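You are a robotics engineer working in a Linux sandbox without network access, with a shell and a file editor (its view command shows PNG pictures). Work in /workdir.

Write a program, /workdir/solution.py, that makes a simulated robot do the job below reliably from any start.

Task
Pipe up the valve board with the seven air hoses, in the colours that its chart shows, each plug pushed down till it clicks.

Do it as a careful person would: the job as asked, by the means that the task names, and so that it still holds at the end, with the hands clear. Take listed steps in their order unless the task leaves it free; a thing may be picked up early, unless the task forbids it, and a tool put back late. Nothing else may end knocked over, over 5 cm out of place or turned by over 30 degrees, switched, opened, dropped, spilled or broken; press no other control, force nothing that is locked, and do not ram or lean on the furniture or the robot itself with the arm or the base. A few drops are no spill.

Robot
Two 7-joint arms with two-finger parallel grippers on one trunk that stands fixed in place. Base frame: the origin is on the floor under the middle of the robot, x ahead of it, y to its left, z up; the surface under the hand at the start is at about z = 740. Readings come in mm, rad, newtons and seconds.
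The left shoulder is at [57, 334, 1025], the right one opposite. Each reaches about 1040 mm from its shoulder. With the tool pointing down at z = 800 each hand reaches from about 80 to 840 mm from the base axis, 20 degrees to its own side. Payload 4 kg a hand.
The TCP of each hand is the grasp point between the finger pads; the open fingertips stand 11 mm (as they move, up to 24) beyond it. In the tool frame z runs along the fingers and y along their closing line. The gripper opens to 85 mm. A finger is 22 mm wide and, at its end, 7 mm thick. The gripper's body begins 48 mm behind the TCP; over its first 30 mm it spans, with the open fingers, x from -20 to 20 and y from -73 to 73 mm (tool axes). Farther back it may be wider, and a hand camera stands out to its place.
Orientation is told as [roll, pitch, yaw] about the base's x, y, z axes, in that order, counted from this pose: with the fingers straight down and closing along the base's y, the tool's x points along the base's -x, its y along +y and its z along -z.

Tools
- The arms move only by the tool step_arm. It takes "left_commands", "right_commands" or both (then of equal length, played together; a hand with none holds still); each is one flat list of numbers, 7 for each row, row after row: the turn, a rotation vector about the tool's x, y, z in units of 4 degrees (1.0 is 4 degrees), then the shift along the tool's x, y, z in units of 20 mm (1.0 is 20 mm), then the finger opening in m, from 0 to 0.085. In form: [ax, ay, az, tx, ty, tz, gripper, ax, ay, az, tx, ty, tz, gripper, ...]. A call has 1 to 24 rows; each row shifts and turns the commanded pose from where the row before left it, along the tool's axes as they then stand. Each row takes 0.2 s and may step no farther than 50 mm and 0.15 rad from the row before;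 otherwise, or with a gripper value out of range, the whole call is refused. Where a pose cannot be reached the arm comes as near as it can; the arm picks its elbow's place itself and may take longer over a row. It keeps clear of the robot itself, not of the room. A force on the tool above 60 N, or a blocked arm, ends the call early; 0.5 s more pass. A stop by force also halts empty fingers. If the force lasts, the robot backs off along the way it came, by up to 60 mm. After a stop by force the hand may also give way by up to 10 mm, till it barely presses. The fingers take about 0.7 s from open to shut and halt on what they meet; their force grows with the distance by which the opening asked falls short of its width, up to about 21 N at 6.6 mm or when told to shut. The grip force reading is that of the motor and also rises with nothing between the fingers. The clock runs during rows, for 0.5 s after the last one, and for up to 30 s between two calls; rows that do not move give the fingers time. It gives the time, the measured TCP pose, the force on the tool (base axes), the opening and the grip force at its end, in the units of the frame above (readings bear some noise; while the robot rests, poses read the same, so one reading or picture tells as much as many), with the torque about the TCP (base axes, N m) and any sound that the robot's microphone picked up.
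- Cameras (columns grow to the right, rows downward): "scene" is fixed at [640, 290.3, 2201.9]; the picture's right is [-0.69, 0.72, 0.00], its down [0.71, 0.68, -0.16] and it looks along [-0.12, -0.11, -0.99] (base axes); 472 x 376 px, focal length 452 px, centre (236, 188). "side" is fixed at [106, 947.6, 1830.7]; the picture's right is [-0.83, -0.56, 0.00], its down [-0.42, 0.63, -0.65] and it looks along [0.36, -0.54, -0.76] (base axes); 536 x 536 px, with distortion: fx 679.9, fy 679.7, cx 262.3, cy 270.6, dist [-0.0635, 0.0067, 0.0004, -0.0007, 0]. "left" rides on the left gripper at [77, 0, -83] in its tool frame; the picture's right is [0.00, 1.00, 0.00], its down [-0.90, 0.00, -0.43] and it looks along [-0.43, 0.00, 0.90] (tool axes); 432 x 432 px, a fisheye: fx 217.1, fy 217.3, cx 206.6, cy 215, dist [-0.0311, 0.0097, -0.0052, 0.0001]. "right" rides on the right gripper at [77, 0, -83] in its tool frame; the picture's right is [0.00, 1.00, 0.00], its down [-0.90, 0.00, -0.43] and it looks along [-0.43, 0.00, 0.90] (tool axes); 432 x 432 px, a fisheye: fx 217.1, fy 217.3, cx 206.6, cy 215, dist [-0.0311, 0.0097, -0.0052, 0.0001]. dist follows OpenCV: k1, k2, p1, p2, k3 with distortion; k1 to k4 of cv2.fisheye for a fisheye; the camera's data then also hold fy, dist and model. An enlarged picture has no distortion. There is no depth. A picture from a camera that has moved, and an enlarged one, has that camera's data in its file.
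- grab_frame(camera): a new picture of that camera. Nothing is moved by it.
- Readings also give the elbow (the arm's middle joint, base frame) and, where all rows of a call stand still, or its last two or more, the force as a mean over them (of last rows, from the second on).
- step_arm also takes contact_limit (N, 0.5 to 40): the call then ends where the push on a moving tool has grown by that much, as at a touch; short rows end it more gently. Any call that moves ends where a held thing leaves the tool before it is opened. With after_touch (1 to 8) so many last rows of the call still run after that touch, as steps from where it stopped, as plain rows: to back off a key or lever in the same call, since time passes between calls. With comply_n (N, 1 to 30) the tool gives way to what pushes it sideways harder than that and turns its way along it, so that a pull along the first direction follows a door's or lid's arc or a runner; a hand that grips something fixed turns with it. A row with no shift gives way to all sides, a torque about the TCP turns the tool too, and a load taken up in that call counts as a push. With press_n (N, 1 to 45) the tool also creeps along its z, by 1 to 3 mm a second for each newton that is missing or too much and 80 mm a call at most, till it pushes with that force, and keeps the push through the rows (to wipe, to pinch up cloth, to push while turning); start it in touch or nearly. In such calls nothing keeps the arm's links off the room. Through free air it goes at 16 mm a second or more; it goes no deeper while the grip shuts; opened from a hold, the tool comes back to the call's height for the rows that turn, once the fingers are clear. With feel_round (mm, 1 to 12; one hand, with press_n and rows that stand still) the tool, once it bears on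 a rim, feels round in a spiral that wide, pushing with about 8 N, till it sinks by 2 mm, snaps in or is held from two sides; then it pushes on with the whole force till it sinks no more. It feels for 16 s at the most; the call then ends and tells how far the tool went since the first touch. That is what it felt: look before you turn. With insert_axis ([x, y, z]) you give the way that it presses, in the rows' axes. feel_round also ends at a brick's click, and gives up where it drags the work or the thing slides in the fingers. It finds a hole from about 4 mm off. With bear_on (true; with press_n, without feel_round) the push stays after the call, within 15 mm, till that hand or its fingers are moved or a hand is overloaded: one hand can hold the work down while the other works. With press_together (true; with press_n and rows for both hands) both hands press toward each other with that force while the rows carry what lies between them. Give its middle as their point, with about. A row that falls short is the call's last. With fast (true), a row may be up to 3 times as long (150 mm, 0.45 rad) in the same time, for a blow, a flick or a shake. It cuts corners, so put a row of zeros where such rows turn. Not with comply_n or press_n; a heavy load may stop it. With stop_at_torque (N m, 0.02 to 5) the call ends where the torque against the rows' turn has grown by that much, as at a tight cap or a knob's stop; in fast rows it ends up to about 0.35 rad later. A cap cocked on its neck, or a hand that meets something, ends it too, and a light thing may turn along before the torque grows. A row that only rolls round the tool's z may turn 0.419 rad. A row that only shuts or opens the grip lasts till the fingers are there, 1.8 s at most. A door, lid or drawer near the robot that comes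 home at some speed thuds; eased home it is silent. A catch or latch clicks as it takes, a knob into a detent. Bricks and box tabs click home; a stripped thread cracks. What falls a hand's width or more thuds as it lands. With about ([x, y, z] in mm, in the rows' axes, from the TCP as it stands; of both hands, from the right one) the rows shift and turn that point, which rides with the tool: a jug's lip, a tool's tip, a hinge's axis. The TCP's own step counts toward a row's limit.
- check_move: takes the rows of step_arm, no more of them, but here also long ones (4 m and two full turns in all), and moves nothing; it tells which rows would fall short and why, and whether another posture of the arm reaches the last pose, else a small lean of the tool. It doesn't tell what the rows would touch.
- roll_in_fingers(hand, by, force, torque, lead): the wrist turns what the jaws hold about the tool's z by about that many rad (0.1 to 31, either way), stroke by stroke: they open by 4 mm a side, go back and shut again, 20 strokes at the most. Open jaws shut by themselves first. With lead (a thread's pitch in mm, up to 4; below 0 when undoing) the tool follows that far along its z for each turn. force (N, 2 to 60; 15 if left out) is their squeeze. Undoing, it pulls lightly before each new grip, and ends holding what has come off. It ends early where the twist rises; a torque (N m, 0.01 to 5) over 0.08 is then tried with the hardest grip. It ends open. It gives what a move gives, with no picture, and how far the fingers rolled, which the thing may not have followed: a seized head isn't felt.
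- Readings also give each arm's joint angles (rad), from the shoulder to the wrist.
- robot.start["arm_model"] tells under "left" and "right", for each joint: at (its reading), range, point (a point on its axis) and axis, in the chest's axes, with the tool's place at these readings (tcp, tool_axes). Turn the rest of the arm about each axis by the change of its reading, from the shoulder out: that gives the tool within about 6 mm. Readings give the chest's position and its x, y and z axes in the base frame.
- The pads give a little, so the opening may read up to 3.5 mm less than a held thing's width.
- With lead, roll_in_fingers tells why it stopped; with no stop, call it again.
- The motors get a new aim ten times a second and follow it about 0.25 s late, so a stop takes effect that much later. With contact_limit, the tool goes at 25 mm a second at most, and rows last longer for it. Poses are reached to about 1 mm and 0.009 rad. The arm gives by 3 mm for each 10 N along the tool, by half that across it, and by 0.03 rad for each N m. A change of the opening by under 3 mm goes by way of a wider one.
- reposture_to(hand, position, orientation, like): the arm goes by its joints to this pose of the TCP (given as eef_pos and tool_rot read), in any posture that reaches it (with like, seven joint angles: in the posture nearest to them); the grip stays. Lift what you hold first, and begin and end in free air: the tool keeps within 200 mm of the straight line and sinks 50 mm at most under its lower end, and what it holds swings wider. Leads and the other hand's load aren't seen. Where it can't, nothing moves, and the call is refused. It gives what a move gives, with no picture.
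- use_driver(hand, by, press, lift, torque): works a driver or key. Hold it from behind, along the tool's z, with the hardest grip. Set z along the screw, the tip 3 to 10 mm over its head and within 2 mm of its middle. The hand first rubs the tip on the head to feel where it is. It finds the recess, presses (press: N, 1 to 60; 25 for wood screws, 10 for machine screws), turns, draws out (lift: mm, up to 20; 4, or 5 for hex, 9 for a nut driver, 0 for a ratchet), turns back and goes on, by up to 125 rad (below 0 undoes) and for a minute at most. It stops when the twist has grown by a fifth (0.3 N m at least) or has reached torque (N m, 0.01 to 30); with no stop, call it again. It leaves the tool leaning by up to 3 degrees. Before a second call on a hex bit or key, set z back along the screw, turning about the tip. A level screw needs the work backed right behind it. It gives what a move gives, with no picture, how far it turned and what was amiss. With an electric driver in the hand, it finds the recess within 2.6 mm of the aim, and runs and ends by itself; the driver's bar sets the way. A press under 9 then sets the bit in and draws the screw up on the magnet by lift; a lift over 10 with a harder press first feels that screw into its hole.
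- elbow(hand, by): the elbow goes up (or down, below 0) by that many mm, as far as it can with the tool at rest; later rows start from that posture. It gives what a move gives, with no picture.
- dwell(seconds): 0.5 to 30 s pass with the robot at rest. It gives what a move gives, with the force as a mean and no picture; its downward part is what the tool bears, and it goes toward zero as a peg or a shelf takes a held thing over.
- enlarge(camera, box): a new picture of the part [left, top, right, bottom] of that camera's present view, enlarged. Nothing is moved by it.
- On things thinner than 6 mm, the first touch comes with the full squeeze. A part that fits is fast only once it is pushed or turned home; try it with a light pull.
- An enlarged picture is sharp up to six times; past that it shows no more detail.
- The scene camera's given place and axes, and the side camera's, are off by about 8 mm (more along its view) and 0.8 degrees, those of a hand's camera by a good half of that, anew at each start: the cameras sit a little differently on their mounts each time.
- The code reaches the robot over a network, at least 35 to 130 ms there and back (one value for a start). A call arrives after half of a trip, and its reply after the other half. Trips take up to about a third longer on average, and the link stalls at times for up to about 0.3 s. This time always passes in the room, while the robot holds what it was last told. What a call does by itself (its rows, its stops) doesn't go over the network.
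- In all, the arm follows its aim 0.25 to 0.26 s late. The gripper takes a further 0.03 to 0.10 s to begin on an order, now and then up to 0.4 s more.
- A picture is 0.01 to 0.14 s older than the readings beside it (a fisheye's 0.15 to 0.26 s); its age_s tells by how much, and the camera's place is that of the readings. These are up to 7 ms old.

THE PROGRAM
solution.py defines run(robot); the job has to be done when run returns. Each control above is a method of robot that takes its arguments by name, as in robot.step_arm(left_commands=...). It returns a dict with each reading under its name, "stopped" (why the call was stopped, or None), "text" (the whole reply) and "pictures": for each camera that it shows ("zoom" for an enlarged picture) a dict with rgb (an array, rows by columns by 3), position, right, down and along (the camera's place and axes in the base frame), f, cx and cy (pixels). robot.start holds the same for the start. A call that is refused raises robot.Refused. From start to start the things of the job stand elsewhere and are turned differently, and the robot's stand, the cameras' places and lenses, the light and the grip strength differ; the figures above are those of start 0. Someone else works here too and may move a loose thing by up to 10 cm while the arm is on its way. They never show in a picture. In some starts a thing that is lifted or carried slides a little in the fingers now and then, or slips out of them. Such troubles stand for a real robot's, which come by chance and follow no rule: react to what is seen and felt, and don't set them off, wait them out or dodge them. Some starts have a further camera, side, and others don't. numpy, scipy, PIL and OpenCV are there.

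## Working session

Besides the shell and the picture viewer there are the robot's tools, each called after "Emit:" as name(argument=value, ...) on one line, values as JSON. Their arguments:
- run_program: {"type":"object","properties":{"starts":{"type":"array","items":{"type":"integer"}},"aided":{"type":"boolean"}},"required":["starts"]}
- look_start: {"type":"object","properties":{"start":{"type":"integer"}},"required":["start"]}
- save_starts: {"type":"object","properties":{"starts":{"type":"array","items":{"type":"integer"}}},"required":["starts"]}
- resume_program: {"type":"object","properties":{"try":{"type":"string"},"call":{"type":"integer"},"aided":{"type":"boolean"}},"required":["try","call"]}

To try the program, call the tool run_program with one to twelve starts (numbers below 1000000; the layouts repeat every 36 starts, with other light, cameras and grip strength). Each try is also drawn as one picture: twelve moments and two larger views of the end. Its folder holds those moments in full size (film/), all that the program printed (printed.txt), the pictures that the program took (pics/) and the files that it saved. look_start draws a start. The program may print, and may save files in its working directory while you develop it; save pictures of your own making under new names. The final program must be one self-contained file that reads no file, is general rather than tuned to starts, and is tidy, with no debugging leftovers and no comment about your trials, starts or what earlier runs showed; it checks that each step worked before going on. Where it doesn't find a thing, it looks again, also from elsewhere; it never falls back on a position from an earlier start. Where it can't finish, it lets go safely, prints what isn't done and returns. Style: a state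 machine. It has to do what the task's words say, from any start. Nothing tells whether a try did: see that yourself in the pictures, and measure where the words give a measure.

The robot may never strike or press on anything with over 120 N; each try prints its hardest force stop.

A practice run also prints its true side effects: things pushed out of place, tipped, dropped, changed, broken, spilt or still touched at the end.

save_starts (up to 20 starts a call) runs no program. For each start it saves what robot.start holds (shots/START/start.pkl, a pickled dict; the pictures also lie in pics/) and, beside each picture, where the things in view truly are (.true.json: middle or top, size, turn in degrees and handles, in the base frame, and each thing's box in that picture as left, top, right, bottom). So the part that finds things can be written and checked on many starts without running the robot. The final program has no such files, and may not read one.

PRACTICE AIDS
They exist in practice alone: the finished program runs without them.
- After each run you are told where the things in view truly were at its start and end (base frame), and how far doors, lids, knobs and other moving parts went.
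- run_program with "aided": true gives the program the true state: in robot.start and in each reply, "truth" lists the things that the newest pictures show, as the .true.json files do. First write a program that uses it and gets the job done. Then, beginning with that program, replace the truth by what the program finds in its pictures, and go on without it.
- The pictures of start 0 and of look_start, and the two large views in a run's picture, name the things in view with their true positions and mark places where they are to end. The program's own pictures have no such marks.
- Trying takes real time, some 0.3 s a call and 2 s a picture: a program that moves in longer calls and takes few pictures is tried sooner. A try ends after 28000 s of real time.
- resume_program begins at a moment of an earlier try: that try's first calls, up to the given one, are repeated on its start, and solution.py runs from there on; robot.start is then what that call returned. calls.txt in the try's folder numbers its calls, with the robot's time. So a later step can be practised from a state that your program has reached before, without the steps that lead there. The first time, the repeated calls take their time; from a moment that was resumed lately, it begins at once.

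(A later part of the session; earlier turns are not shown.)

```bash
cd /workdir && cat src/d_arms.py src/e_plan.py
```

```text
class Trouble(Exception):
    """A step did not work."""


def arm_line(shoulder, elbow, wrist_point, tcp):
    corners = shoulder, elbow, wrist_point, (wrist_point + tcp) / 2
    return np.vstack([np.linspace(a, b, 6) for a, b in zip(corners, corners[1:])])


def lines_gap(a, b):
    return float(np.linalg.norm(a[..., :, None, :] - b[..., None, :, :], axis=-1).min())


class Linkage:
    """One arm's joints, to tell ahead what rows will do to them."""

    def __init__(self, start, hand):
        model, chest, axes = start["arm_model"][hand], np.array(start["chest position"]), np.array(start["chest axes"])
        self.zero, self.limits = np.array(model["at"]), np.array(model["range"])
        self.points = chest + np.vstack([model["point"], model["tcp"]]) @ axes
        self.axes = np.vstack([model["axis"], model["tool_axes"]]) @ axes

    def placed(self, joints):
        """Points on the seven joints and the TCP; the joints' axes and the tool's."""
        points, axes = self.points.copy(), self.axes.copy()
        for i, change in enumerate(joints - self.zero):
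            rotation = turn(axes[i] * change)
            points[i:] = (points[i:] - points[i]) @ rotation.T + points[i]
            axes[i:] = axes[i:] @ rotation.T
        return points, axes

    def follow(self, joints, q, swing=0.0):
        """The joints after the least change that reaches a near pose, the elbow swung left by about so many rad."""
        for step in range(3):
            points, axes = self.placed(joints)
            rates = np.r_[np.cross(axes[:7], points[7] - points[:7]).T / 1000, axes[:7].T]
            miss = np.r_[(q[:3] - points[7]) / 1000, turn_vector(tool_axes(q[3:]) @ axes[7:])]
            joints = joints + rates.T @ np.linalg.solve(rates @ rates.T + 1e-4 * np.eye(6), miss)
            if swing and step == 0:
                idle = np.linalg.svd(rates)[2][-1]
                joints = joints + idle * swing / ((idle[:3] @ axes[:3]) @ unit(points[1] - points[5]))
        return joints

    def sweep(self, joints, track):
        """Along a track: points on the arm's middle line at each row, and by how many rad a joint passes its range."""
        lines, beyond = [], -np.inf
        for q in track:
            joints = self.follow(joints, q)
            beyond = max(beyond, np.max(np.maximum(self.limits[:, 0] - joints, joints - self.limits[:, 1])))
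            points = self.placed(joints)[0]
            lines.append(arm_line(points[1], points[3], points[5], points[7]))
        return np.array(lines), beyond


class Arms:
    """Moves the two hands through poses [x, y, z, roll, pitch, yaw], with the yaw counted on past a half turn."""

    def __init__(self, robot):
        self.robot = robot
        self.reading = robot.start
        self.aim = {hand: np.zeros(6) for hand in HANDS}
        self.grip = {hand: 85.0 for hand in HANDS}
        self.mount = {hand: (CAMERA_AT, CAMERA_AXES) for hand in HANDS}
        self.linkage = {hand: Linkage(robot.start, hand) for hand in HANDS}
        self.shoulder = {hand: self.linkage[hand].points[1] for hand in HANDS}
        self.heard = ""
        self.wall_y = -np.inf
        for hand in HANDS:
            self.take_bearings(hand)

    def note(self, *words):
        pass

    def take_bearings(self, hand):
        """Takes the measured pose as the aim, its yaw on the turn that the last joint stands in."""
        q = self.measured(hand)
        self.aim[hand][5] = self.bearing(hand, q) + SIDE[hand] * (180 - self.reading[hand + "_joint angles"][6] / DEG)
        self.aim[hand] = self.measured(hand)

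    def bearing(self, hand, q):
        return azimuth(wrist(q) - self.shoulder[hand])

    def wound(self, hand, q):
        """How far into its turn the last joint stands at a pose: it goes from 5 to 355 degrees."""
        return SIDE[hand] * (q[5] - self.bearing(hand, q))

    def unwound(self, hand, q):
        """The same pose with its yaw on the turn that the last joint can reach."""
        return np.r_[q[:5], q[5] - SIDE[hand] * 360 * (self.wound(hand, q) // 360)]

    def measured(self, hand):
        q = np.r_[self.reading[hand + "_eef_pos"], np.degrees(self.reading[hand + "_tool_rot"])]
        q[5] += 360 * np.round((self.aim[hand][5] - q[5]) / 360)
        return q

    def point(self, hand, tool_point):
        q = self.measured(hand)
        return q[:3] + tool_axes(q[3:]) @ tool_point

    def opening(self, hand):
        return self.reading[hand + "_opening"]

    def force(self, hand):
        return np.array(self.reading[hand + "_wrist_force"])

    def tracks(self, ways, speed):
        """Rows of poses along the hands' waypoints, which they pass together, easing in and out."""
        ways = {hand: np.vstack([self.aim[hand], way]) for hand, way in ways.items()}
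        rows = {}
        for hand, way in ways.items():
            step = np.diff(way, axis=0)
            rows[hand] = np.maximum(np.linalg.norm(step[:, :3], axis=1) / (0.2 * speed), np.linalg.norm(step[:, 3:], axis=1) / 8)
        marks = np.r_[0, np.cumsum(np.max(list(rows.values()), axis=0) + 1e-6)]
        longest = marks[-1]
        pace = np.ones(int(np.ceil(longest + (1.1 if longest > 2 else 0))))
        if longest > 2:
            pace[[0, -1]] = 0.5, 0.4
        share = np.cumsum(pace) / pace.sum()
        return {hand: np.column_stack([np.interp(share * longest, marks, column) for column in way.T])
                for hand, way in ways.items()}

    def commands(self, tracks):
        commands = {}
        for hand, track in tracks.items():
            rows = []
            for a, b in zip(np.vstack([self.aim[hand], track]), track):
                axes = tool_axes(a[3:])
                rows += [*turn_vector(axes.T @ tool_axes(b[3:])) / (4 * DEG), *(b[:3] - a[:3]) @ axes / 20, self.grip[hand] / 1000]
            commands[hand + "_commands"] = [float(value) for value in rows]
        return commands

    def move(self, speed=230.0, options=None, **ways):
        """Follows the waypoints; tells whether the hands got to their ends."""
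        tracks = self.tracks(ways, speed)
        self.heard = ""
        for first in range(0, len(next(iter(tracks.values()))), 24):
            part = {hand: track[first:first + 24] for hand, track in tracks.items()}
            self.reading = self.robot.step_arm(**self.commands(part), **(options or {}))
            self.heard += " ".join(line for line in self.reading["text"].splitlines() if "heard" in line)
            cut_short = bool(self.reading["stopped"]) or "out of reach" in self.reading["text"]
            for hand, track in part.items():
                self.aim[hand] = track[-1]
                if cut_short:
                    self.take_bearings(hand)
            if cut_short:
                return False
        return True

    def go(self, speed=230.0, options=None, **ways):
        if not self.move(speed, options, **ways):
            raise Trouble("a hand was stopped on its way: " + (self.reading["stopped"] or "out of reach"))

    def settle(self, hand, q, within=0.6):
        """Steps off what a move has left between the tool and a pose."""
        for _ in range(2):
            miss = self.measured(hand) - q
            if length(miss[:3]) < within and length(miss[3:]) < 0.6:
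                break
            self.aim[hand] = self.measured(hand)
            self.go(**{hand: q})

    def set_grip(self, hand, opening):
        self.grip[hand] = opening
        self.move(**{hand: self.aim[hand]})

    def route(self, hand, target, height):
        """Waypoints that rise to a height, cross over, nearly upright where the hand turns far, and come down."""
        start, end = self.aim[hand].copy(), target.copy()
        rise = np.clip(length((end - start)[:2]) * 2, 0, None)
        top = min(height, max(start[2], end[2]) + rise)
        start[2], end[2] = max(start[2], top), max(end[2], top)
        share = np.linspace(0, 1, 11)
        way = start + share[:, None] * (end - start)
        if abs(end[5] - start[5]) > 60:
            limit = 20 + 70 * np.clip(np.abs(share - 0.5) * 5 - 1.5, 0, 1)
            way[:, 4] = np.clip(way[:, 4], -limit, limit)
            way[:, 5] = start[5] + np.clip(share * 1.3 - 0.15, 0, 1) * (end[5] - start[5])
        return [self.drawn_in(hand, q) for q in way] + [target]

    def joints(self, hand):
        return np.array(self.reading[hand + "_joint angles"])

    def reposture(self, hand, q, like=None):
        """Goes to a pose by the joints, into the posture nearest to a given one, or else with the elbow up."""
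        if like is None:
            bearing = self.bearing(hand, q)
            last = np.clip(180 - SIDE[hand] * (q[5] - bearing), -165, 165) * DEG
            like = np.array([-SIDE[hand] * bearing * DEG, 0.5, 0.0, 1.5, 0.0, 1.2, last])
        self.reading = self.robot.reposture_to(hand=hand, position=q[:3].tolist(), like=like.tolist(),
                                               orientation=(((q[3:] + 180) % 360 - 180) * DEG).tolist())
        self.take_bearings(hand)

    def raise_elbow(self, hand, q):
        """Where an arm's joints have wandered far from its plain posture, brings it back to that at a pose."""
        angles = self.joints(hand)
        if min(angles[1], angles[3], angles[5]) < 0 or not -1.3 < SIDE[hand] * angles[2] < 0.5 or abs(angles[4]) > 2:
            try:
                self.reposture(hand, q)
            except self.robot.Refused:
                self.note("refused", hand, angles)

    def prepare(self, ways):
        """Swings the elbows first where ways would take one to the wall or the other arm, or a joint to its end."""
        tracks = self.tracks(ways, 300)
        for hand, track in tracks.items():
            linkage, other = self.linkage[hand], OTHER[hand]
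            other_lines = self.linkage[other].sweep(self.joints(other), tracks.get(other, [self.aim[other]]))[0]

            def excess(joints):
                lines, beyond = linkage.sweep(joints, track)
                return (max(300 * (beyond + 0.04), 0) + 2 * max(self.wall_y + ELBOW_ROOM - lines[..., 1].min(), 0)
                        + 0.5 * max(ARM_ROOM - lines_gap(lines, other_lines), 0))

            options = [(excess(self.joints(hand)), [])]
            for swing in (0.2, -0.2) if options[0][0] > 3 else ():
                postures = [self.joints(hand)]
                while len(postures) < 7 and (len(postures) < 3 or options[-1][0] < options[-2][0]):
                    postures.append(linkage.follow(postures[-1], self.aim[hand], swing))
                    options.append((excess(postures[-1]) + 2 + len(postures), postures[:0:-2][::-1]))
            if options[0][0] > 3: self.note("elbow", hand, np.array([o[0] for o in options]))
            q = self.aim[hand]
            for posture in min(options, key=lambda option: option[0])[1]:
                self.reposture(hand, q, posture)

    def look(self, hand, point=None, half=50):
        """The hand camera's whole picture, or the enlarged part of it round a point."""
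        if point is None:
            picture = self.robot.grab_frame(camera=hand)["pictures"][hand]
        else:
            whole = View(self.robot.start["pictures"][hand], np.zeros(3))
            q = self.measured(hand)
            whole.position, whole.axes = self.point(hand, self.mount[hand][0]), tool_axes(q[3:]) @ self.mount[hand][1]
            u, v = np.clip(whole.project(point), half, np.array(whole.rgb.shape[1::-1]) - half).astype(int).tolist()
            picture = self.robot.enlarge(camera=hand, box=[u - half, v - half, u + half, v + half])["pictures"]["zoom"]
        return View(picture, self.reading[hand + "_eef_pos"], self.mount[hand])

    def stretch(self, hand, q):
        """Distance from shoulder to wrist at a pose."""
        return length(wrist(q) - self.shoulder[hand])

    def drawn_in(self, hand, q):
        """The pose, shifted off the wall and toward the shoulder as far as the wrist's size and the arm's length ask."""
        q = shifted(q, [0, max(self.wall_y + WRIST_ROOM - wrist(q)[1], 0), 0])
        toward = unit((self.shoulder[hand] - q[:3]) * [1, 1, 0])
        while self.stretch(hand, q) > REACH - 8 and length((self.shoulder[hand] - q[:3])[:2]) > 200:
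            q = shifted(q, 5 * toward)
        return q


# Ways to hold a plug, as its place in the tool frame.
FINGER_END = 24.0
BY_BODY = Plug(None, (14, 0, FINGER_END - 6), (1, 0, 0))  # from above, to lift it off the table
BY_TIP = Plug(None, (12.5, 0, FINGER_END - 7), (-1, 0, 0))  # from above, to hand it over
SLANTED = Plug(None, (8.1, 0, FINGER_END + 9.2), (0.5, 0, 0.866))  # in the air, to push it in
STANDING_Z = TABLE_Z + TIP_LENGTH  # the nose of a plug that hangs from its hose and stands on its tip
SLACK = 12.0  # how far the hose is let down after the tip has touched
CLEAR_LIFT = 45.0  # from there up till the plug hangs clear of the things on the table
SHEDDING_LIFT = 195.0  # and till a hose that was lifted along has slid off

# The hand in the tool frame: the corners of its half-open fingertips, and balls as x, y, z and radius.
FINGER_CORNERS = np.array([(x, y, FINGER_END) for x in (-11, 11) for y in (-17, 17)])
HAND_BALLS = np.array([(0, 9, 12, 10), (0, -9, 12, 10), (0, 20, -12, 13), (0, -20, -12, 13), (0, 30, -38, 16),
                       (0, -30, -38, 16), (0, 25, -65, 24), (0, -25, -65, 24), (0, 0, -105, 44), (77, 0, -90, 20),
                       (-45, 0, -120, 18), (0, 0, -160, 48), (60, 25, -180, 25), (60, -25, -180, 25),
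                       (0, 0, -230, 48), (0, 0, -310, 62)], float)

# What stands about, as boxes in the board's frame: the valves, the air block and cylinders, the bin, the tools, the wall.
BOXES = np.array([[(-30, -165, 700), (45, 180, 790)], [(-147, 132, 700), (-101, 178, 797)],
                  [(-225, 65, 700), (-85, 95, 799)], [(-205, -35, 700), (-85, -5, 799)],
                  [(-185, -135, 700), (-85, -105, 799)], [(115, 400, 700), (400, 700, 875)],
                  [(105, -700, 700), (400, -230, 860)], [(-900, -900, 0), (400, WALL_Y, 3000)]], float)


def hand_balls(q):
    return q[:3] + HAND_BALLS[:, :3] @ tool_axes(q[3:]).T


def hands_gap(a, b):
    """The least distance between two hands at their poses."""
    distances = np.linalg.norm(hand_balls(a)[:, None] - hand_balls(b), axis=2)
    return float((distances - HAND_BALLS[:, 3] - HAND_BALLS[:, 3:]).min())


def drawn_back(q, by):
    return shifted(q, -by * tool_axes(q[3:])[:, 2])


def viewing_pose(q):
    """From where a hand looks at a hanging plug that it is to take at a pose."""
    return shifted(drawn_back(q, 75), -25 * heading(q[5]))


def upright_pose(held, nose, yaw):
    """The pose that puts a held plug's nose at a point, its tip straight down."""
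    return pose(nose, -held.slant, yaw, held.nose)


def dangling(held, q):
    """The plug at the other end of the hose, where it hangs from a plug that a hand holds at a pose."""
    plug, dips = held.from_tool(q), (-90, -45, 0, 40, 90)
    behind, below = np.interp(plug.dip, dips, (0, 45, 70, 70, 44)), np.interp(plug.dip, dips, (408, 395, 366, 336, 311))
    return Plug(plug.colour, plug.at(-11.5) + np.sign(held.slant) * behind * heading(q[5]) - below * UP, -UP)


class Planner:
    """Chooses poses that the arms reach and that keep the hands clear of the things on the table."""

    def __init__(self, arms, board):
        self.arms = arms
        self.board = board
        self.seated = set()
        self.chart_edge = {1: 60.0, -1: 60.0}

    def note_chart(self, view, side):
        """Notes how near the chart's foot comes to the hoses on one side of the board."""
        spots = level_grid((30, min(205 * side, 360 * side)), (170, max(205 * side, 360 * side)), TABLE_Z, 2.0)
        light = view.sample(likeness(view.rgb, "white"), view.project(self.board.to_base(spots))) > 0.4
        wide = cv2.morphologyEx(light.astype(np.uint8), cv2.MORPH_OPEN, np.ones((10, 10), np.uint8)) > 0
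        self.chart_edge[side] = float(np.clip(spots[wide][:, 0].min(initial=150), 50, 150))

    def room(self, q):
        """The least distance from the hand at a pose to anything but the table and the hoses."""
        centres = self.board.to_board(hand_balls(q))
        boxes = np.array([*BOXES, *(np.add(PORTS[port], [(-6, -6, 0), (6, 6, 45)]) for port in self.seated)])
        outside = np.maximum(np.maximum(boxes[:, 0] - centres[:, None], centres[:, None] - boxes[:, 1]), 0)
        gaps = np.linalg.norm(outside, axis=2).min(axis=1)
        x, y, z = centres.T
        edge = np.where(np.abs(y) < 200, 60, np.where(y > 0, self.chart_edge[1], self.chart_edge[-1]))
        chart = np.max([0.87 * (edge - x) + 0.5 * (z - TABLE_Z), np.abs(y) - 360, z - 1010], axis=0)
        return float((np.minimum(gaps, chart) - HAND_BALLS[:, 3]).min())

    def crowding(self, q):
        """How deep the hand at a pose reaches into the arches of the hoses that are plugged in."""
        angles = np.linspace(0.3, np.pi - 0.3, 9)[:, None]
        arches = [np.add(PORTS[a], np.subtract(PORTS[b], PORTS[a]) * (1 - np.cos(angles)) / 2) + UP * (35 + 70 * np.sin(angles))
                  for a, b, _, _ in CHART if a in self.seated and b in self.seated]
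        centres = self.board.to_board(hand_balls(q))
        return sum(max(20 - (np.linalg.norm(arch[:, None] - centres, axis=2) - HAND_BALLS[:, 3]).min(), 0) for arch in arches)

    def strain(self, hand, q):
        """Zero for an easy pose, growing as the arm nears its length or the end of a joint."""
        to_wrist = wrist(q) - self.arms.shoulder[hand]
        span, wound = length(to_wrist), self.arms.wound(hand, q)
        if not 300 < span < REACH or not 8 < wound < 352:
            return np.inf
        bend = np.arccos((span ** 2 + FOREARM ** 2 - UPPER_ARM ** 2) / (2 * FOREARM * span))
        rise = np.arcsin(to_wrist[2] / span) - bend
        folded = angle_between(heading(azimuth(to_wrist)) * np.cos(rise) + UP * np.sin(rise), tool_axes(q[3:])[:, 2])
        if folded > 112:
            return np.inf
        steep = np.arcsin(to_wrist[2] / span) + np.arcsin(FOREARM * np.sin(bend) / UPPER_ARM)
        return (max(span - 660, 0) + max(400 - span, 0) + 3 * max(abs(wound - 180) - 150, 0) + 3 * max(folded - 95, 0)
                + 3 * max(25 - folded, 0) + 8 * max(steep / DEG - 74, 0))

    def upright_arm(self, hand, q):
        """Points along the middle of an arm at a pose, with its elbow up."""
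        shoulder, end = self.arms.shoulder[hand], wrist(q)
        span, way = min(length(end - shoulder), REACH), unit(end - shoulder)
        along = (span ** 2 + UPPER_ARM ** 2 - FOREARM ** 2) / (2 * span)
        elbow = shoulder + along * way + np.sqrt(max(UPPER_ARM ** 2 - along ** 2, 0)) * unit(UP - way * way[2])
        return arm_line(shoulder, elbow, end, q[:3])

    def meeting(self, hand, q, other_q):
        """Zero while the two arms and hands at their poses keep well apart, growing as they near each other."""
        gap = lines_gap(self.upright_arm(hand, q), self.upright_arm(OTHER[hand], other_q))
        return 1.5 * max(215 - gap, 0) + 5 * max(35 - hands_gap(q, other_q), 0)

    def grasp_pose(self, hand, plug, grasp, roll=0.0):
        """The pose in which a hand has a lying plug in a grasp from above."""
        way = np.sign(grasp.slant)
        askew = np.clip(plug.dip, -10, 24)
        q = pose(plug.nose, -way * (plug.dip - askew), azimuth(-way * plug.axis), grasp.nose + [0.08 * abs(askew), 0, 0], roll)
        corners = q[:3] + FINGER_CORNERS @ tool_axes(q[3:]).T
        q[2] += max(np.max(self.board.floor(corners) + 0.8 - corners[:, 2]), 0)
        q = self.arms.unwound(hand, q)
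        wound = self.arms.wound(hand, q)
        q[5] += SIDE[hand] * (np.clip(wound, 14, 346) - wound)
        return q

    def best_grasp(self, hand, plug, grasp):
        """The cost and the roll of the best way to take a lying plug in a grasp."""
        options = []
        for roll in (0, 5, -5, 10, -10, 14, -14):
            q = self.grasp_pose(hand, plug, grasp, roll)
            room = self.room(q)
            cost = 0.5 * self.strain(hand, shifted(q, 25 * UP)) + 4 * abs(roll) + 5 * max(12 - room, 0)
            options.append((cost if room > -3 else np.inf, roll))
        return min(options)

    def best_insertion(self, ports, shunned):
        """The yaws at which the hands best stand at their ports together, away from those that are shunned."""
        choices = []
        for hand, port in ports.items():
            liked = 270 if PORTS[port][0] == 0 else 0
            options = []
            for wound in range(-60, 391, 10):
                q = upright_pose(SLANTED, self.board.port(port), SIDE[hand] * wound)
                strain = max(self.strain(hand, q), self.strain(hand, drawn_back(q, 70)))
                if strain < np.inf:
                    room = min(self.room(q), self.room(shifted(q, 15 * UP - 40 * heading(q[5]))))
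                    options.append((0.5 * strain + (wound - liked) ** 2 / 150 + 10 * max(6 - room, 0) + self.crowding(q)
                                    + sum(60 for yaw in shunned.get(port, ()) if abs(yaw - q[5]) < 25), q))
            choices.append(sorted(options, key=lambda option: option[0])[:12])
        best = min(itertools.product(*choices), key=lambda pair: sum(cost for cost, _ in pair)
                   + (self.meeting(next(iter(ports)), pair[0][1], pair[1][1]) if len(pair) > 1 else 0))
        return {hand: q[5] for hand, (_, q) in zip(ports, best)}

    def raised_poses(self, hand, held, nose, yaw):
        """Ways to hold a plug up so that the other one stands at a point."""
        if held.slant < 60:
            stances = [(-held.slant + lean, yaw) for lean in (0, 15)]
        else:
            bearing = azimuth(nose - self.arms.shoulder[hand])
            stances = [(pitch, bearing + SIDE[hand] * wound) for pitch in (15, 35, 55) for wound in (110, 145)]
        poses = [pose(np.zeros(3), *stance) for stance in stances]
        return [shifted(q, nose - SLACK * UP - dangling(held, q).nose) for q in poses]

    def best_hang(self, holder, held, yaws, near, shunned):
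        """The holder's pose and the taker's yaw for taking a plug that hangs over the bare table."""
        taker, options = OTHER[holder], []
        for x, y in itertools.product(range(-220, -19, 40), (-290, -245, 245, 290)):
            nose = self.board.to_base([x, y, STANDING_Z])
            place = 0.2 * abs(x + 140) + 0.3 * length((nose - near)[:2])
            place += sum(80 for spot in shunned if length(spot - nose) < 50)
            for turned in (0, -25, 25, -50, 50):
                take = upright_pose(SLANTED, nose, yaws[taker] + turned)
                ready = viewing_pose(take)
                cost = place + 0.5 * abs(turned) + max(self.strain(taker, take), self.strain(taker, ready))
                for raised in self.raised_poses(holder, held, nose, yaws[holder] + turned) if cost < np.inf else ():
                    top = shifted(raised, (SHEDDING_LIFT if held.slant > 60 else CLEAR_LIFT) * UP)
                    options.append((cost + self.strain(holder, raised) + 0.3 * self.strain(holder, top), raised, take, ready))
        best = (np.inf, None, None)
        for cost, raised, take, ready in sorted(options, key=lambda option: option[0]):
            if cost < best[0]:
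                cost += (10 * max(15 - self.room(take), 0) + 10 * max(40 - self.room(raised), 0) + self.crowding(take)
                         + max(self.meeting(holder, raised, take), self.meeting(holder, raised, ready)))
                best = min(best, (cost, raised, take[5]), key=lambda option: option[0])
        if best[1] is None:
            raise Trouble("there is no place where both hands reach the hose")
        return best[1:]

    def giving_pose(self, hand, held, nose, yaw):
        return self.arms.unwound(hand, pose(nose, 15 - held.slant / 2, yaw, held.nose))

    def best_handover(self, giver, held, anchor):
        """The giver's best pose for handing over a plug that it has by the tip, its hose being fast at an anchor."""
        side, taker, options = SIDE[giver], OTHER[giver], []
        for x, y, yaw in itertools.product(range(-240, -39, 40), range(-120, 281, 40), (70, 90, 110)):
            nose = self.board.to_base([x, side * y, 935])
            away = length((nose - anchor)[:2])
            give = self.giving_pose(giver, held, nose, side * yaw)
            take = self.arms.unwound(taker, taking_pose(held.from_tool(give), give[5]))
            cost = (abs(away - 150) + 3 * max(away - 190, 0) + 0.2 * abs(x + 140) + 0.5 * abs(yaw - 90) + 0.1 * abs(y - 200)
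                    + self.strain(giver, give) + self.strain(taker, drawn_back(take, 70)) + self.strain(taker, take))
            options.append((cost + 5 * max(30 - self.room(drawn_back(give, 70)), 0), give))
        return min(options, key=lambda option: option[0])[1]


def taking_pose(plug, yaw):
    """The pose near a yaw that has a standing plug in the slanted grasp, leaning with it as far as the table allows."""
    ahead, aside = heading(yaw), heading(yaw + 90)
    lean = np.clip(np.arctan2(plug.axis @ ahead, -plug.axis[2]) / DEG, -12, 9)
    roll = np.clip(np.arcsin(plug.axis @ aside), -0.2, 0.2)
    axes = turn(ahead * roll) @ tool_axes([0, -SLANTED.slant - lean, yaw])
    angles = Rotation.from_matrix(axes * [-1, 1, -1]).as_euler("xyz", degrees=True)
    angles[2] += 360 * np.round((yaw - angles[2]) / 360)
    return np.r_[plug.at(-10) - axes @ SLANTED.at(-10), angles]
```

```bash
cd /workdir && cat src/a_geometry.py src/b_board.py src/c_plugs.py
```

```text
import copy
import itertools

import cv2
import numpy as np
from scipy.optimize import least_squares
from scipy.spatial.transform import Rotation

DEG = np.pi / 180
UP = np.array([0.0, 0.0, 1.0])
HANDS = ("left", "right")
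OTHER = {"left": "right", "right": "left"}
SIDE = {"left": 1, "right": -1}

# The chart, in the order of work: each line's valve port, its other port, its hose's colour, and the hand for the valve.
CHART = [("2A", "RAM OUT", "blue", "left"), ("2B", "RAM BACK", "white", "right"), ("1B", "SLIDE BACK", "white", "left"),
         ("3A", "CLAMP OUT", "blue", "right"), ("1A", "SLIDE OUT", "blue", "left"), ("3B", "CLAMP BACK", "white", "right"),
         ("P", "AIR", "red", "left")]

# The board: x and y from port 2A (x toward the chart), z as in the base frame.
TABLE_Z = 740.0
PLATE_Z = 750.0
PLATE = (-245.0, 45.0, -185.0, 190.0)
PORTS = {"P": (0, 155, 789), "1A": (0, 100, 789), "1B": (0, 60, 789), "2A": (0, 0, 789),
         "2B": (0, -40, 789), "3A": (0, -100, 789), "3B": (0, -140, 789),
         "AIR": (-124, 155.3, 796.7), "RAM OUT": (-99, 80, 799), "RAM BACK": (-184, 80, 799),
         "SLIDE OUT": (-99, -20, 799), "SLIDE BACK": (-164, -20, 799),
         "CLAMP OUT": (-99, -120, 799), "CLAMP BACK": (-144, -120, 799)}
HOLE_R = 4.0
WALL_Y = -610.0

ELBOW_ROOM, WRIST_ROOM = 105.0, 85.0  # what their middles keep from the wall
ARM_ROOM = 170.0  # what the two arms' middles keep from each other
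WRIST = 310.0  # from the TCP back to the wrist
UPPER_ARM, FOREARM = 421.0, 314.0
REACH = 726.0  # the longest way from shoulder to wrist

# The hand camera in the tool frame: its place and its right, down and along axes as columns.
CAMERA_AT = np.array([77.0, 0.0, -83.0])
CAMERA_AXES = np.array([[0, -0.9026, -0.4305], [1, 0, 0], [0, -0.4305, 0.9026]])


def unit(v):
    v = np.asarray(v, float)
    return v / np.linalg.norm(v, axis=-1, keepdims=True)


def length(v):
    return float(np.linalg.norm(v))


def turn(vector):
    return Rotation.from_rotvec(vector).as_matrix()


def turn_vector(matrix):
    return Rotation.from_matrix(matrix).as_rotvec()


def angle_between(a, b):
    return float(np.degrees(np.arccos(np.clip(unit(a) @ unit(b), -1, 1))))


def heading(degrees):
    return np.array([np.cos(degrees * DEG), np.sin(degrees * DEG), 0.0])


def azimuth(v):
    return float(np.degrees(np.arctan2(v[1], v[0])))


def tool_axes(angles):
    """The tool's axes for [roll, pitch, yaw] in degrees."""
    return Rotation.from_euler("xyz", angles, degrees=True).as_matrix() * [-1, 1, -1]


def pose(point, pitch, yaw, tool_point=(0, 0, 0), roll=0.0):
    """The pose [x, y, z, roll, pitch, yaw] that brings a point of the tool to a point of the room."""
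    angles = [roll, pitch, yaw]
    return np.r_[np.asarray(point, float) - tool_axes(angles) @ tool_point, angles]


def shifted(q, by):
    return q + np.r_[by, 0, 0, 0]


def wrist(q):
    return q[:3] - WRIST * tool_axes(q[3:])[:, 2]


class Board:
    """Where the valve board lies."""

    def __init__(self, x, y, yaw, z=0.0):
        self.origin = np.array([x, y, z], float)
        self.yaw = yaw
        self.axes = turn(UP * yaw * DEG)

    def to_base(self, points):
        return np.asarray(points, float) @ self.axes.T + self.origin

    def to_board(self, points):
        return (np.asarray(points, float) - self.origin) @ self.axes

    def port(self, name):
        return self.to_base(PORTS[name])

    def covers(self, points):
        x, y, _ = np.moveaxis(self.to_board(points), -1, 0)
        return (x > PLATE[0]) & (x < PLATE[1]) & (y > PLATE[2]) & (y < PLATE[3])

    def floor(self, points):
        """The height of the table or the plate under points."""
        return np.where(self.covers(points), PLATE_Z, TABLE_Z)


class View:
    """A hand camera's picture with the tool pose that it was taken from."""

    def __init__(self, picture, tcp, mount=(CAMERA_AT, CAMERA_AXES)):
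        self.picture = picture
        self.rgb = picture["rgb"]
        self.f = picture["f"]
        self.focal = np.array([picture["f"], picture.get("fy", picture["f"])])
        self.centre = np.array([picture["cx"], picture["cy"]])
        self.fisheye = picture.get("model") == "fisheye"
        self.tcp = np.asarray(tcp, float)
        self.tool = np.column_stack([picture[k] for k in ("right", "down", "along")]) @ CAMERA_AXES.T
        self.position = self.tcp + self.tool @ mount[0]
        self.axes = self.tool @ mount[1]

    def mounted(self, mount):
        return View(self.picture, self.tcp, mount)

    def project(self, points):
        d = (np.asarray(points, float) - self.position) @ self.axes
        if not self.fisheye:
            return self.centre + self.focal * d[..., :2] / np.maximum(d[..., 2:], 1e-3)
        r = np.maximum(np.hypot(d[..., 0], d[..., 1]), 1e-9)
        t = np.minimum(np.arctan2(r, d[..., 2]), 1.5)
        bent = t * np.polyval(np.r_[self.picture["dist"][::-1], 1], t * t)
        return self.centre + self.focal * d[..., :2] * (bent / r)[..., None]

    def shows(self, pixels, margin=2):
        height, width = self.rgb.shape[:2]
        inside = np.all((pixels >= margin) & (pixels <= np.array([width, height]) - 1 - margin), axis=-1)
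        if self.fisheye:
            inside &= np.linalg.norm(pixels - self.centre, axis=-1) < 0.5 * width
        return inside

    def past_fingers(self, points):
        """Whether points are seen clear of the hand's own fingers."""
        d = (points - self.position) @ self.tool
        return d[..., 0] > -0.57 * d[..., 2]

    def in_tool_frame(self):
        view = copy.copy(self)
        view.position, view.axes = (self.position - self.tcp) @ self.tool, self.tool.T @ self.axes
        return view

    def sample(self, image, pixels):
        """Values of an image of this view at an array (rows, columns, 2) of pixel places."""
        places = (pixels - 0.5).astype(np.float32)
        return cv2.remap(image, places[..., 0], places[..., 1], cv2.INTER_LINEAR, borderMode=cv2.BORDER_REPLICATE)


def level_grid(low, high, z, cell):
    """Points of a level plane; rows run along x and columns along y."""
    x, y = np.meshgrid(np.arange(low[0], high[0], cell), np.arange(low[1], high[1], cell), indexing="ij")
    return np.dstack([x, y, np.full_like(x, z, dtype=float)])


def find_board(views):
    """Rough place of the board, a light plate on a dark table with a blue block, and how well it matches."""
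    cell = 4.0
    grid = level_grid((100, -700), (1200, 700), PLATE_Z, cell)
    light, blue, count = (np.zeros(grid.shape[:2], np.float32) for _ in range(3))
    for view in views:
        pixels = view.project(grid)
        seen = view.shows(pixels)
        grey = view.sample(view.rgb, pixels).min(axis=2).astype(np.float32)
        light += seen * np.clip((grey - 125) / 30, -1, 1)
        rgb = view.sample(view.rgb, view.project(grid + UP * 30)).astype(np.float32)
        blue += seen * np.clip((rgb[..., 2] - rgb[..., 0] - 20) / 30, 0, 1)
        count += seen
    light, blue = light / np.maximum(count, 1), blue / np.maximum(count, 1)
    half = 80
    spots = level_grid((-half * cell,) * 2, ((half + 1) * cell,) * 2, 0, cell)
    best = (-np.inf, None)
    for yaw in np.arange(-30, 30.1, 2):
        x, y, _ = np.moveaxis(Board(0, 0, yaw).to_board(spots), 2, 0)
        depth = np.minimum(x - PLATE[0], np.minimum(y - PLATE[2], PLATE[3] - y))
        rim = (np.sign(depth) * (np.abs(depth) < 24) * (x < -20)).astype(np.float32)
        block = (np.hypot(x - PORTS["AIR"][0], y - PORTS["AIR"][1]) < 22).astype(np.float32)
        score = (cv2.filter2D(light, -1, rim / np.abs(rim).sum(), borderType=cv2.BORDER_CONSTANT)
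                 + 0.3 * cv2.filter2D(blue, -1, block / block.sum(), borderType=cv2.BORDER_CONSTANT))
        i, j = np.unravel_index(score.argmax(), score.shape)
        if score[i, j] > best[0]:
            best = (float(score[i, j]), Board(*grid[i, j, :2], yaw))
    return best[1], best[0]


def find_hole(view, guess, reach):
    """The pixel of a port's dark hole within reach (mm) of a guessed place, or None."""
    cell = 0.25
    half = reach + 8
    grid = level_grid(guess[:2] - half, guess[:2] + half, guess[2], cell)
    pixels = view.project(grid)
    if not view.shows(view.project(guess), 15):
        return None
    grey = view.sample(view.rgb, pixels).astype(np.float32).mean(axis=2)
    radius = np.hypot(*np.mgrid[-28:29, -28:29]) * cell
    match = cv2.matchTemplate(grey, np.clip(radius - HOLE_R, -0.5, 0.5).astype(np.float32), cv2.TM_CCOEFF_NORMED,
                              mask=(radius < 7).astype(np.float32))
    match = np.nan_to_num(match, posinf=0)
    i, j = np.unravel_index(match.argmax(), match.shape)
    if match[i, j] < 0.75:
        return None
    centre = grid[i + 28, j + 28]
    spokes = np.array([heading(a) for a in range(0, 360, 10)])
    steps = np.arange(2.5, 5.55, 0.1)
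    whole = view.rgb.astype(np.float32).mean(axis=2)
    for _ in range(2):
        profile = view.sample(whole, view.project(centre + spokes[:, None] * steps[:, None]))
        rise = np.maximum(np.diff(profile, axis=1), 0) ** 2 + 1e-6
        rim = rise @ (steps[:-1] + 0.05) / rise.sum(axis=1)
        design = np.c_[spokes[:, :2], np.ones(len(spokes))]
        fit = np.linalg.lstsq(design, rim, rcond=None)[0]
        centre = centre + np.r_[fit[:2], 0]
    if np.std(rim - design @ fit) > 0.15 or abs(fit[2] - HOLE_R) > 0.5:
        return None
    return view.project(centre)


def fit_board_and_mount(sightings, board):
    """The board's place and the camera's mount that best explain (view, port, pixel) sightings of one hand."""
    def unpack(x):
        return Board(*x[:4]), (CAMERA_AT + x[4:7], turn(x[7:10]) @ CAMERA_AXES)

    def errors(x):
        fitted, mount = unpack(x)
        misses = [(view.mounted(mount).project(fitted.port(name)) - pixel) * 2000 / view.f
                  for view, name, pixel in sightings]
        return np.r_[np.ravel(misses), x[3] / 0.1, x[4:7] / 5, x[7:10] / 0.01]

    start = np.r_[board.origin[:2], board.yaw, np.zeros(7)]
    fit = least_squares(errors, start, loss="soft_l1", x_scale=np.r_[np.ones(7), np.full(3, 0.005)])
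    return (*unpack(fit.x), float(np.median(np.abs(fit.fun))))


# A plug, along its axis from the front of its coloured body (its nose).
TIP_LENGTH, TIP_R = 12.0, 4.0
BODY_LENGTH, BODY_R = 28.0, 6.5
FERRULE_LENGTH, FERRULE_R = 7.0, 3.75
HOSE_LENGTH = 350.0
LYING_Z = TABLE_Z + BODY_R
COLOURS = ("red", "blue", "white")


class Plug:
    """A plug's colour, its nose and the direction in which its tip points."""

    def __init__(self, colour, nose, axis, score=0.0):
        self.colour = colour
        self.nose = np.asarray(nose, float)
        self.axis = unit(axis)
        self.score = score
        self.mate = None

    def at(self, station):
        return self.nose + station * self.axis

    @property
    def middle(self):
        return self.at(-BODY_LENGTH / 2)

    def from_tool(self, q):
        """This plug, given in the frame of a tool at a pose, in the base frame."""
        return Plug(self.colour, q[:3] + tool_axes(q[3:]) @ self.nose, tool_axes(q[3:]) @ self.axis, self.score)

    def to_tool(self, q):
        return Plug(self.colour, (self.nose - q[:3]) @ tool_axes(q[3:]), self.axis @ tool_axes(q[3:]), self.score)

    def slid(self, by):
        return Plug(self.colour, self.at(by), self.axis)

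    def shifted(self, by):
        return Plug(self.colour, self.nose + by, self.axis, self.score)

    def dipped(self, dip):
        axis = unit(self.axis * [1, 1, 0]) * np.cos(dip * DEG) - UP * np.sin(dip * DEG)
        return Plug(self.colour, self.middle + axis * BODY_LENGTH / 2, axis)

    def centred(self):
        """In a tool's frame: as the closing fingers leave it."""
        return Plug(self.colour, self.nose * [1, 0, 1], self.axis * [1, 0, 1])

    def gap(self, board):
        """In the base frame: how far its lowest point is above the table or the plate."""
        ends = np.array([self.at(station) for station in (TIP_LENGTH, 0, -BODY_LENGTH)])
        return float(np.min(ends[:, 2] - np.array([TIP_R, BODY_R, BODY_R]) * np.cos(self.dip * DEG) - board.floor(ends)))

    @property
    def slant(self):
        """In a tool's frame: the angle from the fingers' direction toward the camera."""
        return float(np.degrees(np.arctan2(self.axis[0], self.axis[2])))

    @property
    def dip(self):
        """In the base frame: how far the tip points below the level."""
        return float(np.degrees(np.arcsin(-self.axis[2])))


def likeness(rgb, colour):
    """How much each pixel looks like a hose colour: 0 for the table, about 1 for a well-lit plug."""
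    red, green, blue = np.moveaxis(rgb.astype(np.float32), -1, 0)
    if colour == "red":
        return np.maximum(red - np.maximum(green, blue) - 10, 0) / 130
    if colour == "blue":
        return np.maximum(blue - red - 15, 0) / 120
    least, most = np.minimum(np.minimum(red, green), blue), np.maximum(np.maximum(red, green), blue)
    return np.maximum(least - np.maximum(most - least - 20, 0) - 80, 0) / 140


def plug_masks(yaw, cell):
    """Filters about the middle of a plug's body that lies along a yaw: its quarters, and its surroundings."""
    half = int(24 / cell)
    spots = np.dstack(np.mgrid[-half:half + 1, -half:half + 1]) * cell
    along, across = spots @ heading(yaw)[:2], spots @ heading(yaw + 90)[:2]

    def box(a, b, c, d):
        mask = (np.clip(np.minimum(along - a, b - along) / cell + 0.5, 0, 1)
                * np.clip(np.minimum(across - c, d - across) / cell + 0.5, 0, 1))
        return (mask / mask.sum()).astype(np.float32)

    quarters = [box(a, a + 10, c, c + 3) for a in (-12.5, 2.5) for c in (-5.5, 2.5)]
    flanks = (box(-13, 13, 8, 11) + box(-13, 13, -11, -8)) / 2
    shoulders = sum(box(a, a + 5, c, c + 3) for a in (-21, 16) for c in (-7.5, 4.5)) / 4
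    return quarters, 0.6 * flanks + 0.4 * shoulders


def plug_scores(tint, cell, yaws):
    """For a picture of a plane: how much a plug's body shows at each place, and at which of some yaws."""
    scores = []
    for yaw in yaws:
        quarters, round_it = plug_masks(yaw, cell)
        body = np.min([cv2.filter2D(tint, -1, mask) for mask in quarters], axis=0)
        scores.append(body - cv2.filter2D(tint, -1, round_it))
    return np.max(scores, axis=0), np.array(yaws)[np.argmax(scores, axis=0)]


def hanging_sights(view, expected):
    """Lines of sight to what looks most like an upright plug near an expected place."""
    cell = 1.0
    up, right = np.mgrid[-50:50:cell, -100:100:cell]
    grid = expected.middle + up[..., None] * UP + right[..., None] * unit(np.cross(UP, expected.middle - view.position))
    grid = expected.middle + (grid - expected.middle) * [1, 1, 1.5]
    pixels = view.project(grid)
    tint = view.sample(likeness(view.rgb, expected.colour), pixels) * view.shows(pixels)
    sights = []
    for scale in (0.75, 1.0, 1.3):
        score = plug_scores(cv2.resize(tint, None, fx=1, fy=1.5), scale * cell, (-15, 0, 15))[0]
        score = cv2.resize(score, tint.shape[::-1])
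        peaks = np.argwhere((score == cv2.dilate(score, np.ones((21, 21), np.uint8))) & (score > 0.05))
        sights += [(score[i, j], unit(grid[i, j] - view.position)) for i, j in peaks]
    chosen = []
    for score, sight in sorted(sights, key=lambda sight: -sight[0]):
        if len(chosen) < 5 and all(angle_between(sight, other) > 2.5 for _, other in chosen):
            chosen.append((score, sight))
    return chosen


def find_hanging(views, expected):
    """The plug that hangs tip down near an expected place, by the crossing of its sights in two views."""
    guesses = []
    for (a, one), (b, other) in itertools.product(*(hanging_sights(view, expected) for view in views)):
        steps = np.linalg.lstsq(np.c_[one, -other], views[1].position - views[0].position, rcond=None)[0]
        ends = views[0].position + steps[0] * one, views[1].position + steps[1] * other
        middle = np.mean(ends, axis=0)
        off = (middle - expected.middle) / [100, 100, 20]
        guesses.append((a + b - length(ends[0] - ends[1]) / 15 - off @ off, middle))
    guesses.sort(key=lambda guess: -guess[0])
    return best_fit(views, [expected.shifted(middle - expected.middle) for _, middle in guesses[:4]] or [expected])


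def find_plugs(view, colour, low, high, z=LYING_Z, hidden=None):
    """Plugs of a colour that lie about level at a height within a box of the base frame, best first."""
    cell = 1.5
    grid = level_grid(low, high, z, cell)
    pixels = view.project(grid)
    best, best_yaw = plug_scores(view.sample(likeness(view.rgb, colour), pixels) * view.shows(pixels), cell, range(0, 180, 10))
    if hidden is not None:
        best[hidden(grid)] = 0
    plugs = []
    while best.max() > (0.42 if colour == "white" else 0.25) and len(plugs) < 8:
        i, j = np.unravel_index(best.argmax(), best.shape)
        middle, axis = grid[i, j], heading(best_yaw[i, j])
        if hose_showing(view, colour, middle, axis) > hose_showing(view, colour, middle, -axis):
            axis = -axis
        plugs.append(Plug(colour, middle + axis * BODY_LENGTH / 2, axis, float(best[i, j])))
        offset = grid - middle
        best[(np.abs(offset @ axis) < 26) & (np.abs(offset @ np.cross(UP, axis)) < 10)] = 0
    return plugs


def hose_showing(view, colour, middle, way):
    """How clearly a hose leaves a plug's body in a direction."""
    tint = likeness(view.rgb, colour)
    across = unit(np.cross(way, view.position - middle))
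    run = np.arange(0, 16, 1.0)[:, None]
    lines = np.array([middle + way * (27 + run) + across * (offset + bend * run)
                      for offset in np.arange(-4, 4.1, 1.0) for bend in (-0.3, -0.15, 0, 0.15, 0.3)])
    centre, left, right = (view.sample(tint, view.project(lines + k * across)) for k in (0, -4.5, 4.5))
    return float((centre - (left + right) / 2).mean(axis=1).max())


def pair_plugs(view, plugs):
    """Follows each plug's hose over the table and notes the plug at its other end as its mate."""
    step = 7.0
    for plug in plugs:
        tint = cv2.GaussianBlur(likeness(view.rgb, plug.colour), (0, 0), 0.6)
        places = plug.at(-BODY_LENGTH - FERRULE_LENGTH)[None] * [1, 1, 0] + UP * (TABLE_Z + 3)
        yaws, costs = np.array([azimuth(-plug.axis) * DEG]), np.zeros(1)
        bends = np.array([-30, -20, -12, -6, 0, 6, 12, 20, 30]) * DEG
        ends = []
        for count in range(1, int(1.15 * HOSE_LENGTH / step)):
            yaws = (yaws[:, None] + bends).ravel()
            ways = np.c_[np.cos(yaws), np.sin(yaws), np.zeros_like(yaws)]
            places = np.repeat(places, len(bends), axis=0) + step * ways
            line = places[:, None] - ways[:, None] * np.array([0, 0.5])[:, None] * step
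            centre, left, right = (view.sample(tint, view.project(line + k * np.cross(UP, ways)[:, None])).mean(axis=1)
                                   for k in (0, -5, 5))
            seen = np.clip((centre - np.minimum(left, right)) / 0.35, 0, 1)
            costs = (costs[:, None] + 1.5 * bends ** 2).ravel() + 1 - seen
            order = np.argsort(costs)
            cells = np.round(np.c_[places[order, :2] / 2, yaws[order] / 0.2]).astype(int)
            keep = order[np.sort(np.unique(cells, axis=0, return_index=True)[1])[:150]]
            places, yaws, costs, ways = places[keep], yaws[keep], costs[keep], ways[keep]
            for other in plugs:
                if other is not plug and other.colour == plug.colour and count * step > 0.85 * HOSE_LENGTH:
                    gap = np.linalg.norm((places - other.at(-BODY_LENGTH - FERRULE_LENGTH))[:, :2], axis=1)
                    ends += [(cost, other) for cost in costs[(gap < 6) & (ways @ other.axis > 0.8)]]
        cost, mate = min(ends, key=lambda end: end[0], default=(np.inf, None))
        plug.mate = mate if cost < 14 else None


def body_outline(plug, eye):
    """Points of the edge of a plug's coloured body as seen from an eye, and for each a point just outside."""
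    toward = eye - plug.nose
    station = toward @ plug.axis
    distance = length(toward - station * plug.axis)
    near = unit(toward - station * plug.axis)
    side = np.cross(plug.axis, near)
    points, outward = [], []
    for sign in (-1, 1):
        normal = near * BODY_R / distance + sign * side * np.sqrt(1 - (BODY_R / distance) ** 2)
        for s in np.linspace(2.5, BODY_LENGTH - 2.5, 10):
            points.append(plug.at(-s) + BODY_R * normal)
            outward.append(normal)
    for end, way, metal in ((0, 1, TIP_R), (-BODY_LENGTH, -1, FERRULE_R)):
        face_shows = way * (station - end) > 0
        for across in (-4.9, -4.4, -2.5, -1.2, 0, 1.2, 2.5, 4.4, 4.9):
            radius = metal if face_shows and abs(across) < metal else BODY_R - 0.6
            depth = np.sqrt(radius ** 2 - across ** 2) * (-1 if face_shows and abs(across) > metal else 1)
            points.append(plug.at(end) + across * side + depth * near)
            outward.append(way * plug.axis)
    return np.array(points), np.array(points) + np.array(outward)


def edge_marks(view, tint, plug, reach):
    """For each outline point: the pixel of the picture's edge near it, the edge's normal and its strength."""
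    points, outside = body_outline(plug, view.position)
    pixels = view.project(points)
    normals = unit(view.project(outside) - pixels)
    scale = view.f / length(plug.middle - view.position)
    gap = max(1.0, 0.3 * scale)
    offsets = np.arange(-reach * scale - 1, reach * scale + 1.01, 0.25)
    inner, outer = (view.sample(tint, pixels[:, None] + normals[:, None] * (offsets + k)[:, None]) for k in (-gap, gap))
    drop = np.maximum(inner - outer, 0)
    peak = (drop * (1 - 0.4 * (offsets / offsets[-1]) ** 2)).argmax(axis=1)
    weight = drop ** 3 * (np.abs(offsets - offsets[peak][:, None]) < 1.5 * gap) + 1e-9
    found = pixels + normals * (weight @ offsets / weight.sum(axis=1))[:, None]
    strength = np.clip(drop.max(axis=1) / 0.3, 0, 1) * view.shows(found)
    return found, normals / scale, strength


def fit_plug(views, plug, spread=(20, 20, 20), lean=0.3):
    """Fits a plug to the edges in some views; its score is the least share of its outline that a view confirms."""
    tints = [cv2.GaussianBlur(likeness(view.rgb, plug.colour), (0, 0), 0.8) for view in views]
    level = unit(np.cross(UP + [1e-3, 0, 0], plug.axis))
    swings = np.array([level, np.cross(plug.axis, level)])

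    def moved(x):
        axis = unit(plug.axis + x[3:] @ swings)
        return Plug(plug.colour, plug.middle + x[:3] + axis * BODY_LENGTH / 2, axis)

    def misses(x, marks):
        return [((view.project(body_outline(moved(x), view.position)[0]) - found) * normals).sum(axis=1)
                for view, (found, normals, _) in zip(views, marks)]

    def errors(x, marks):
        weighted = [miss * strength / 0.15 for miss, (_, _, strength) in zip(misses(x, marks), marks)]
        return np.concatenate(weighted + [x / np.r_[spread, 0.5, lean]])

    x = np.zeros(5)
    for reach in (4.0, 2.5, 1.2, 0.7):
        marks = [edge_marks(view, tint, moved(x), reach) for view, tint in zip(views, tints)]
        x = least_squares(errors, x, args=(marks,), loss="soft_l1", x_scale=[1, 1, 1, 0.05, 0.05], max_nfev=8).x
    fitted = moved(x)
    fitted.score = min(float(np.mean((np.abs(miss) < 0.5) * strength))
                       for miss, (_, _, strength) in zip(misses(x, marks), marks))
    return fitted


def best_fit(views, guesses, **limits):
    return max((fit_plug(views, guess, **limits) for guess in guesses), key=lambda plug: plug.score)
```

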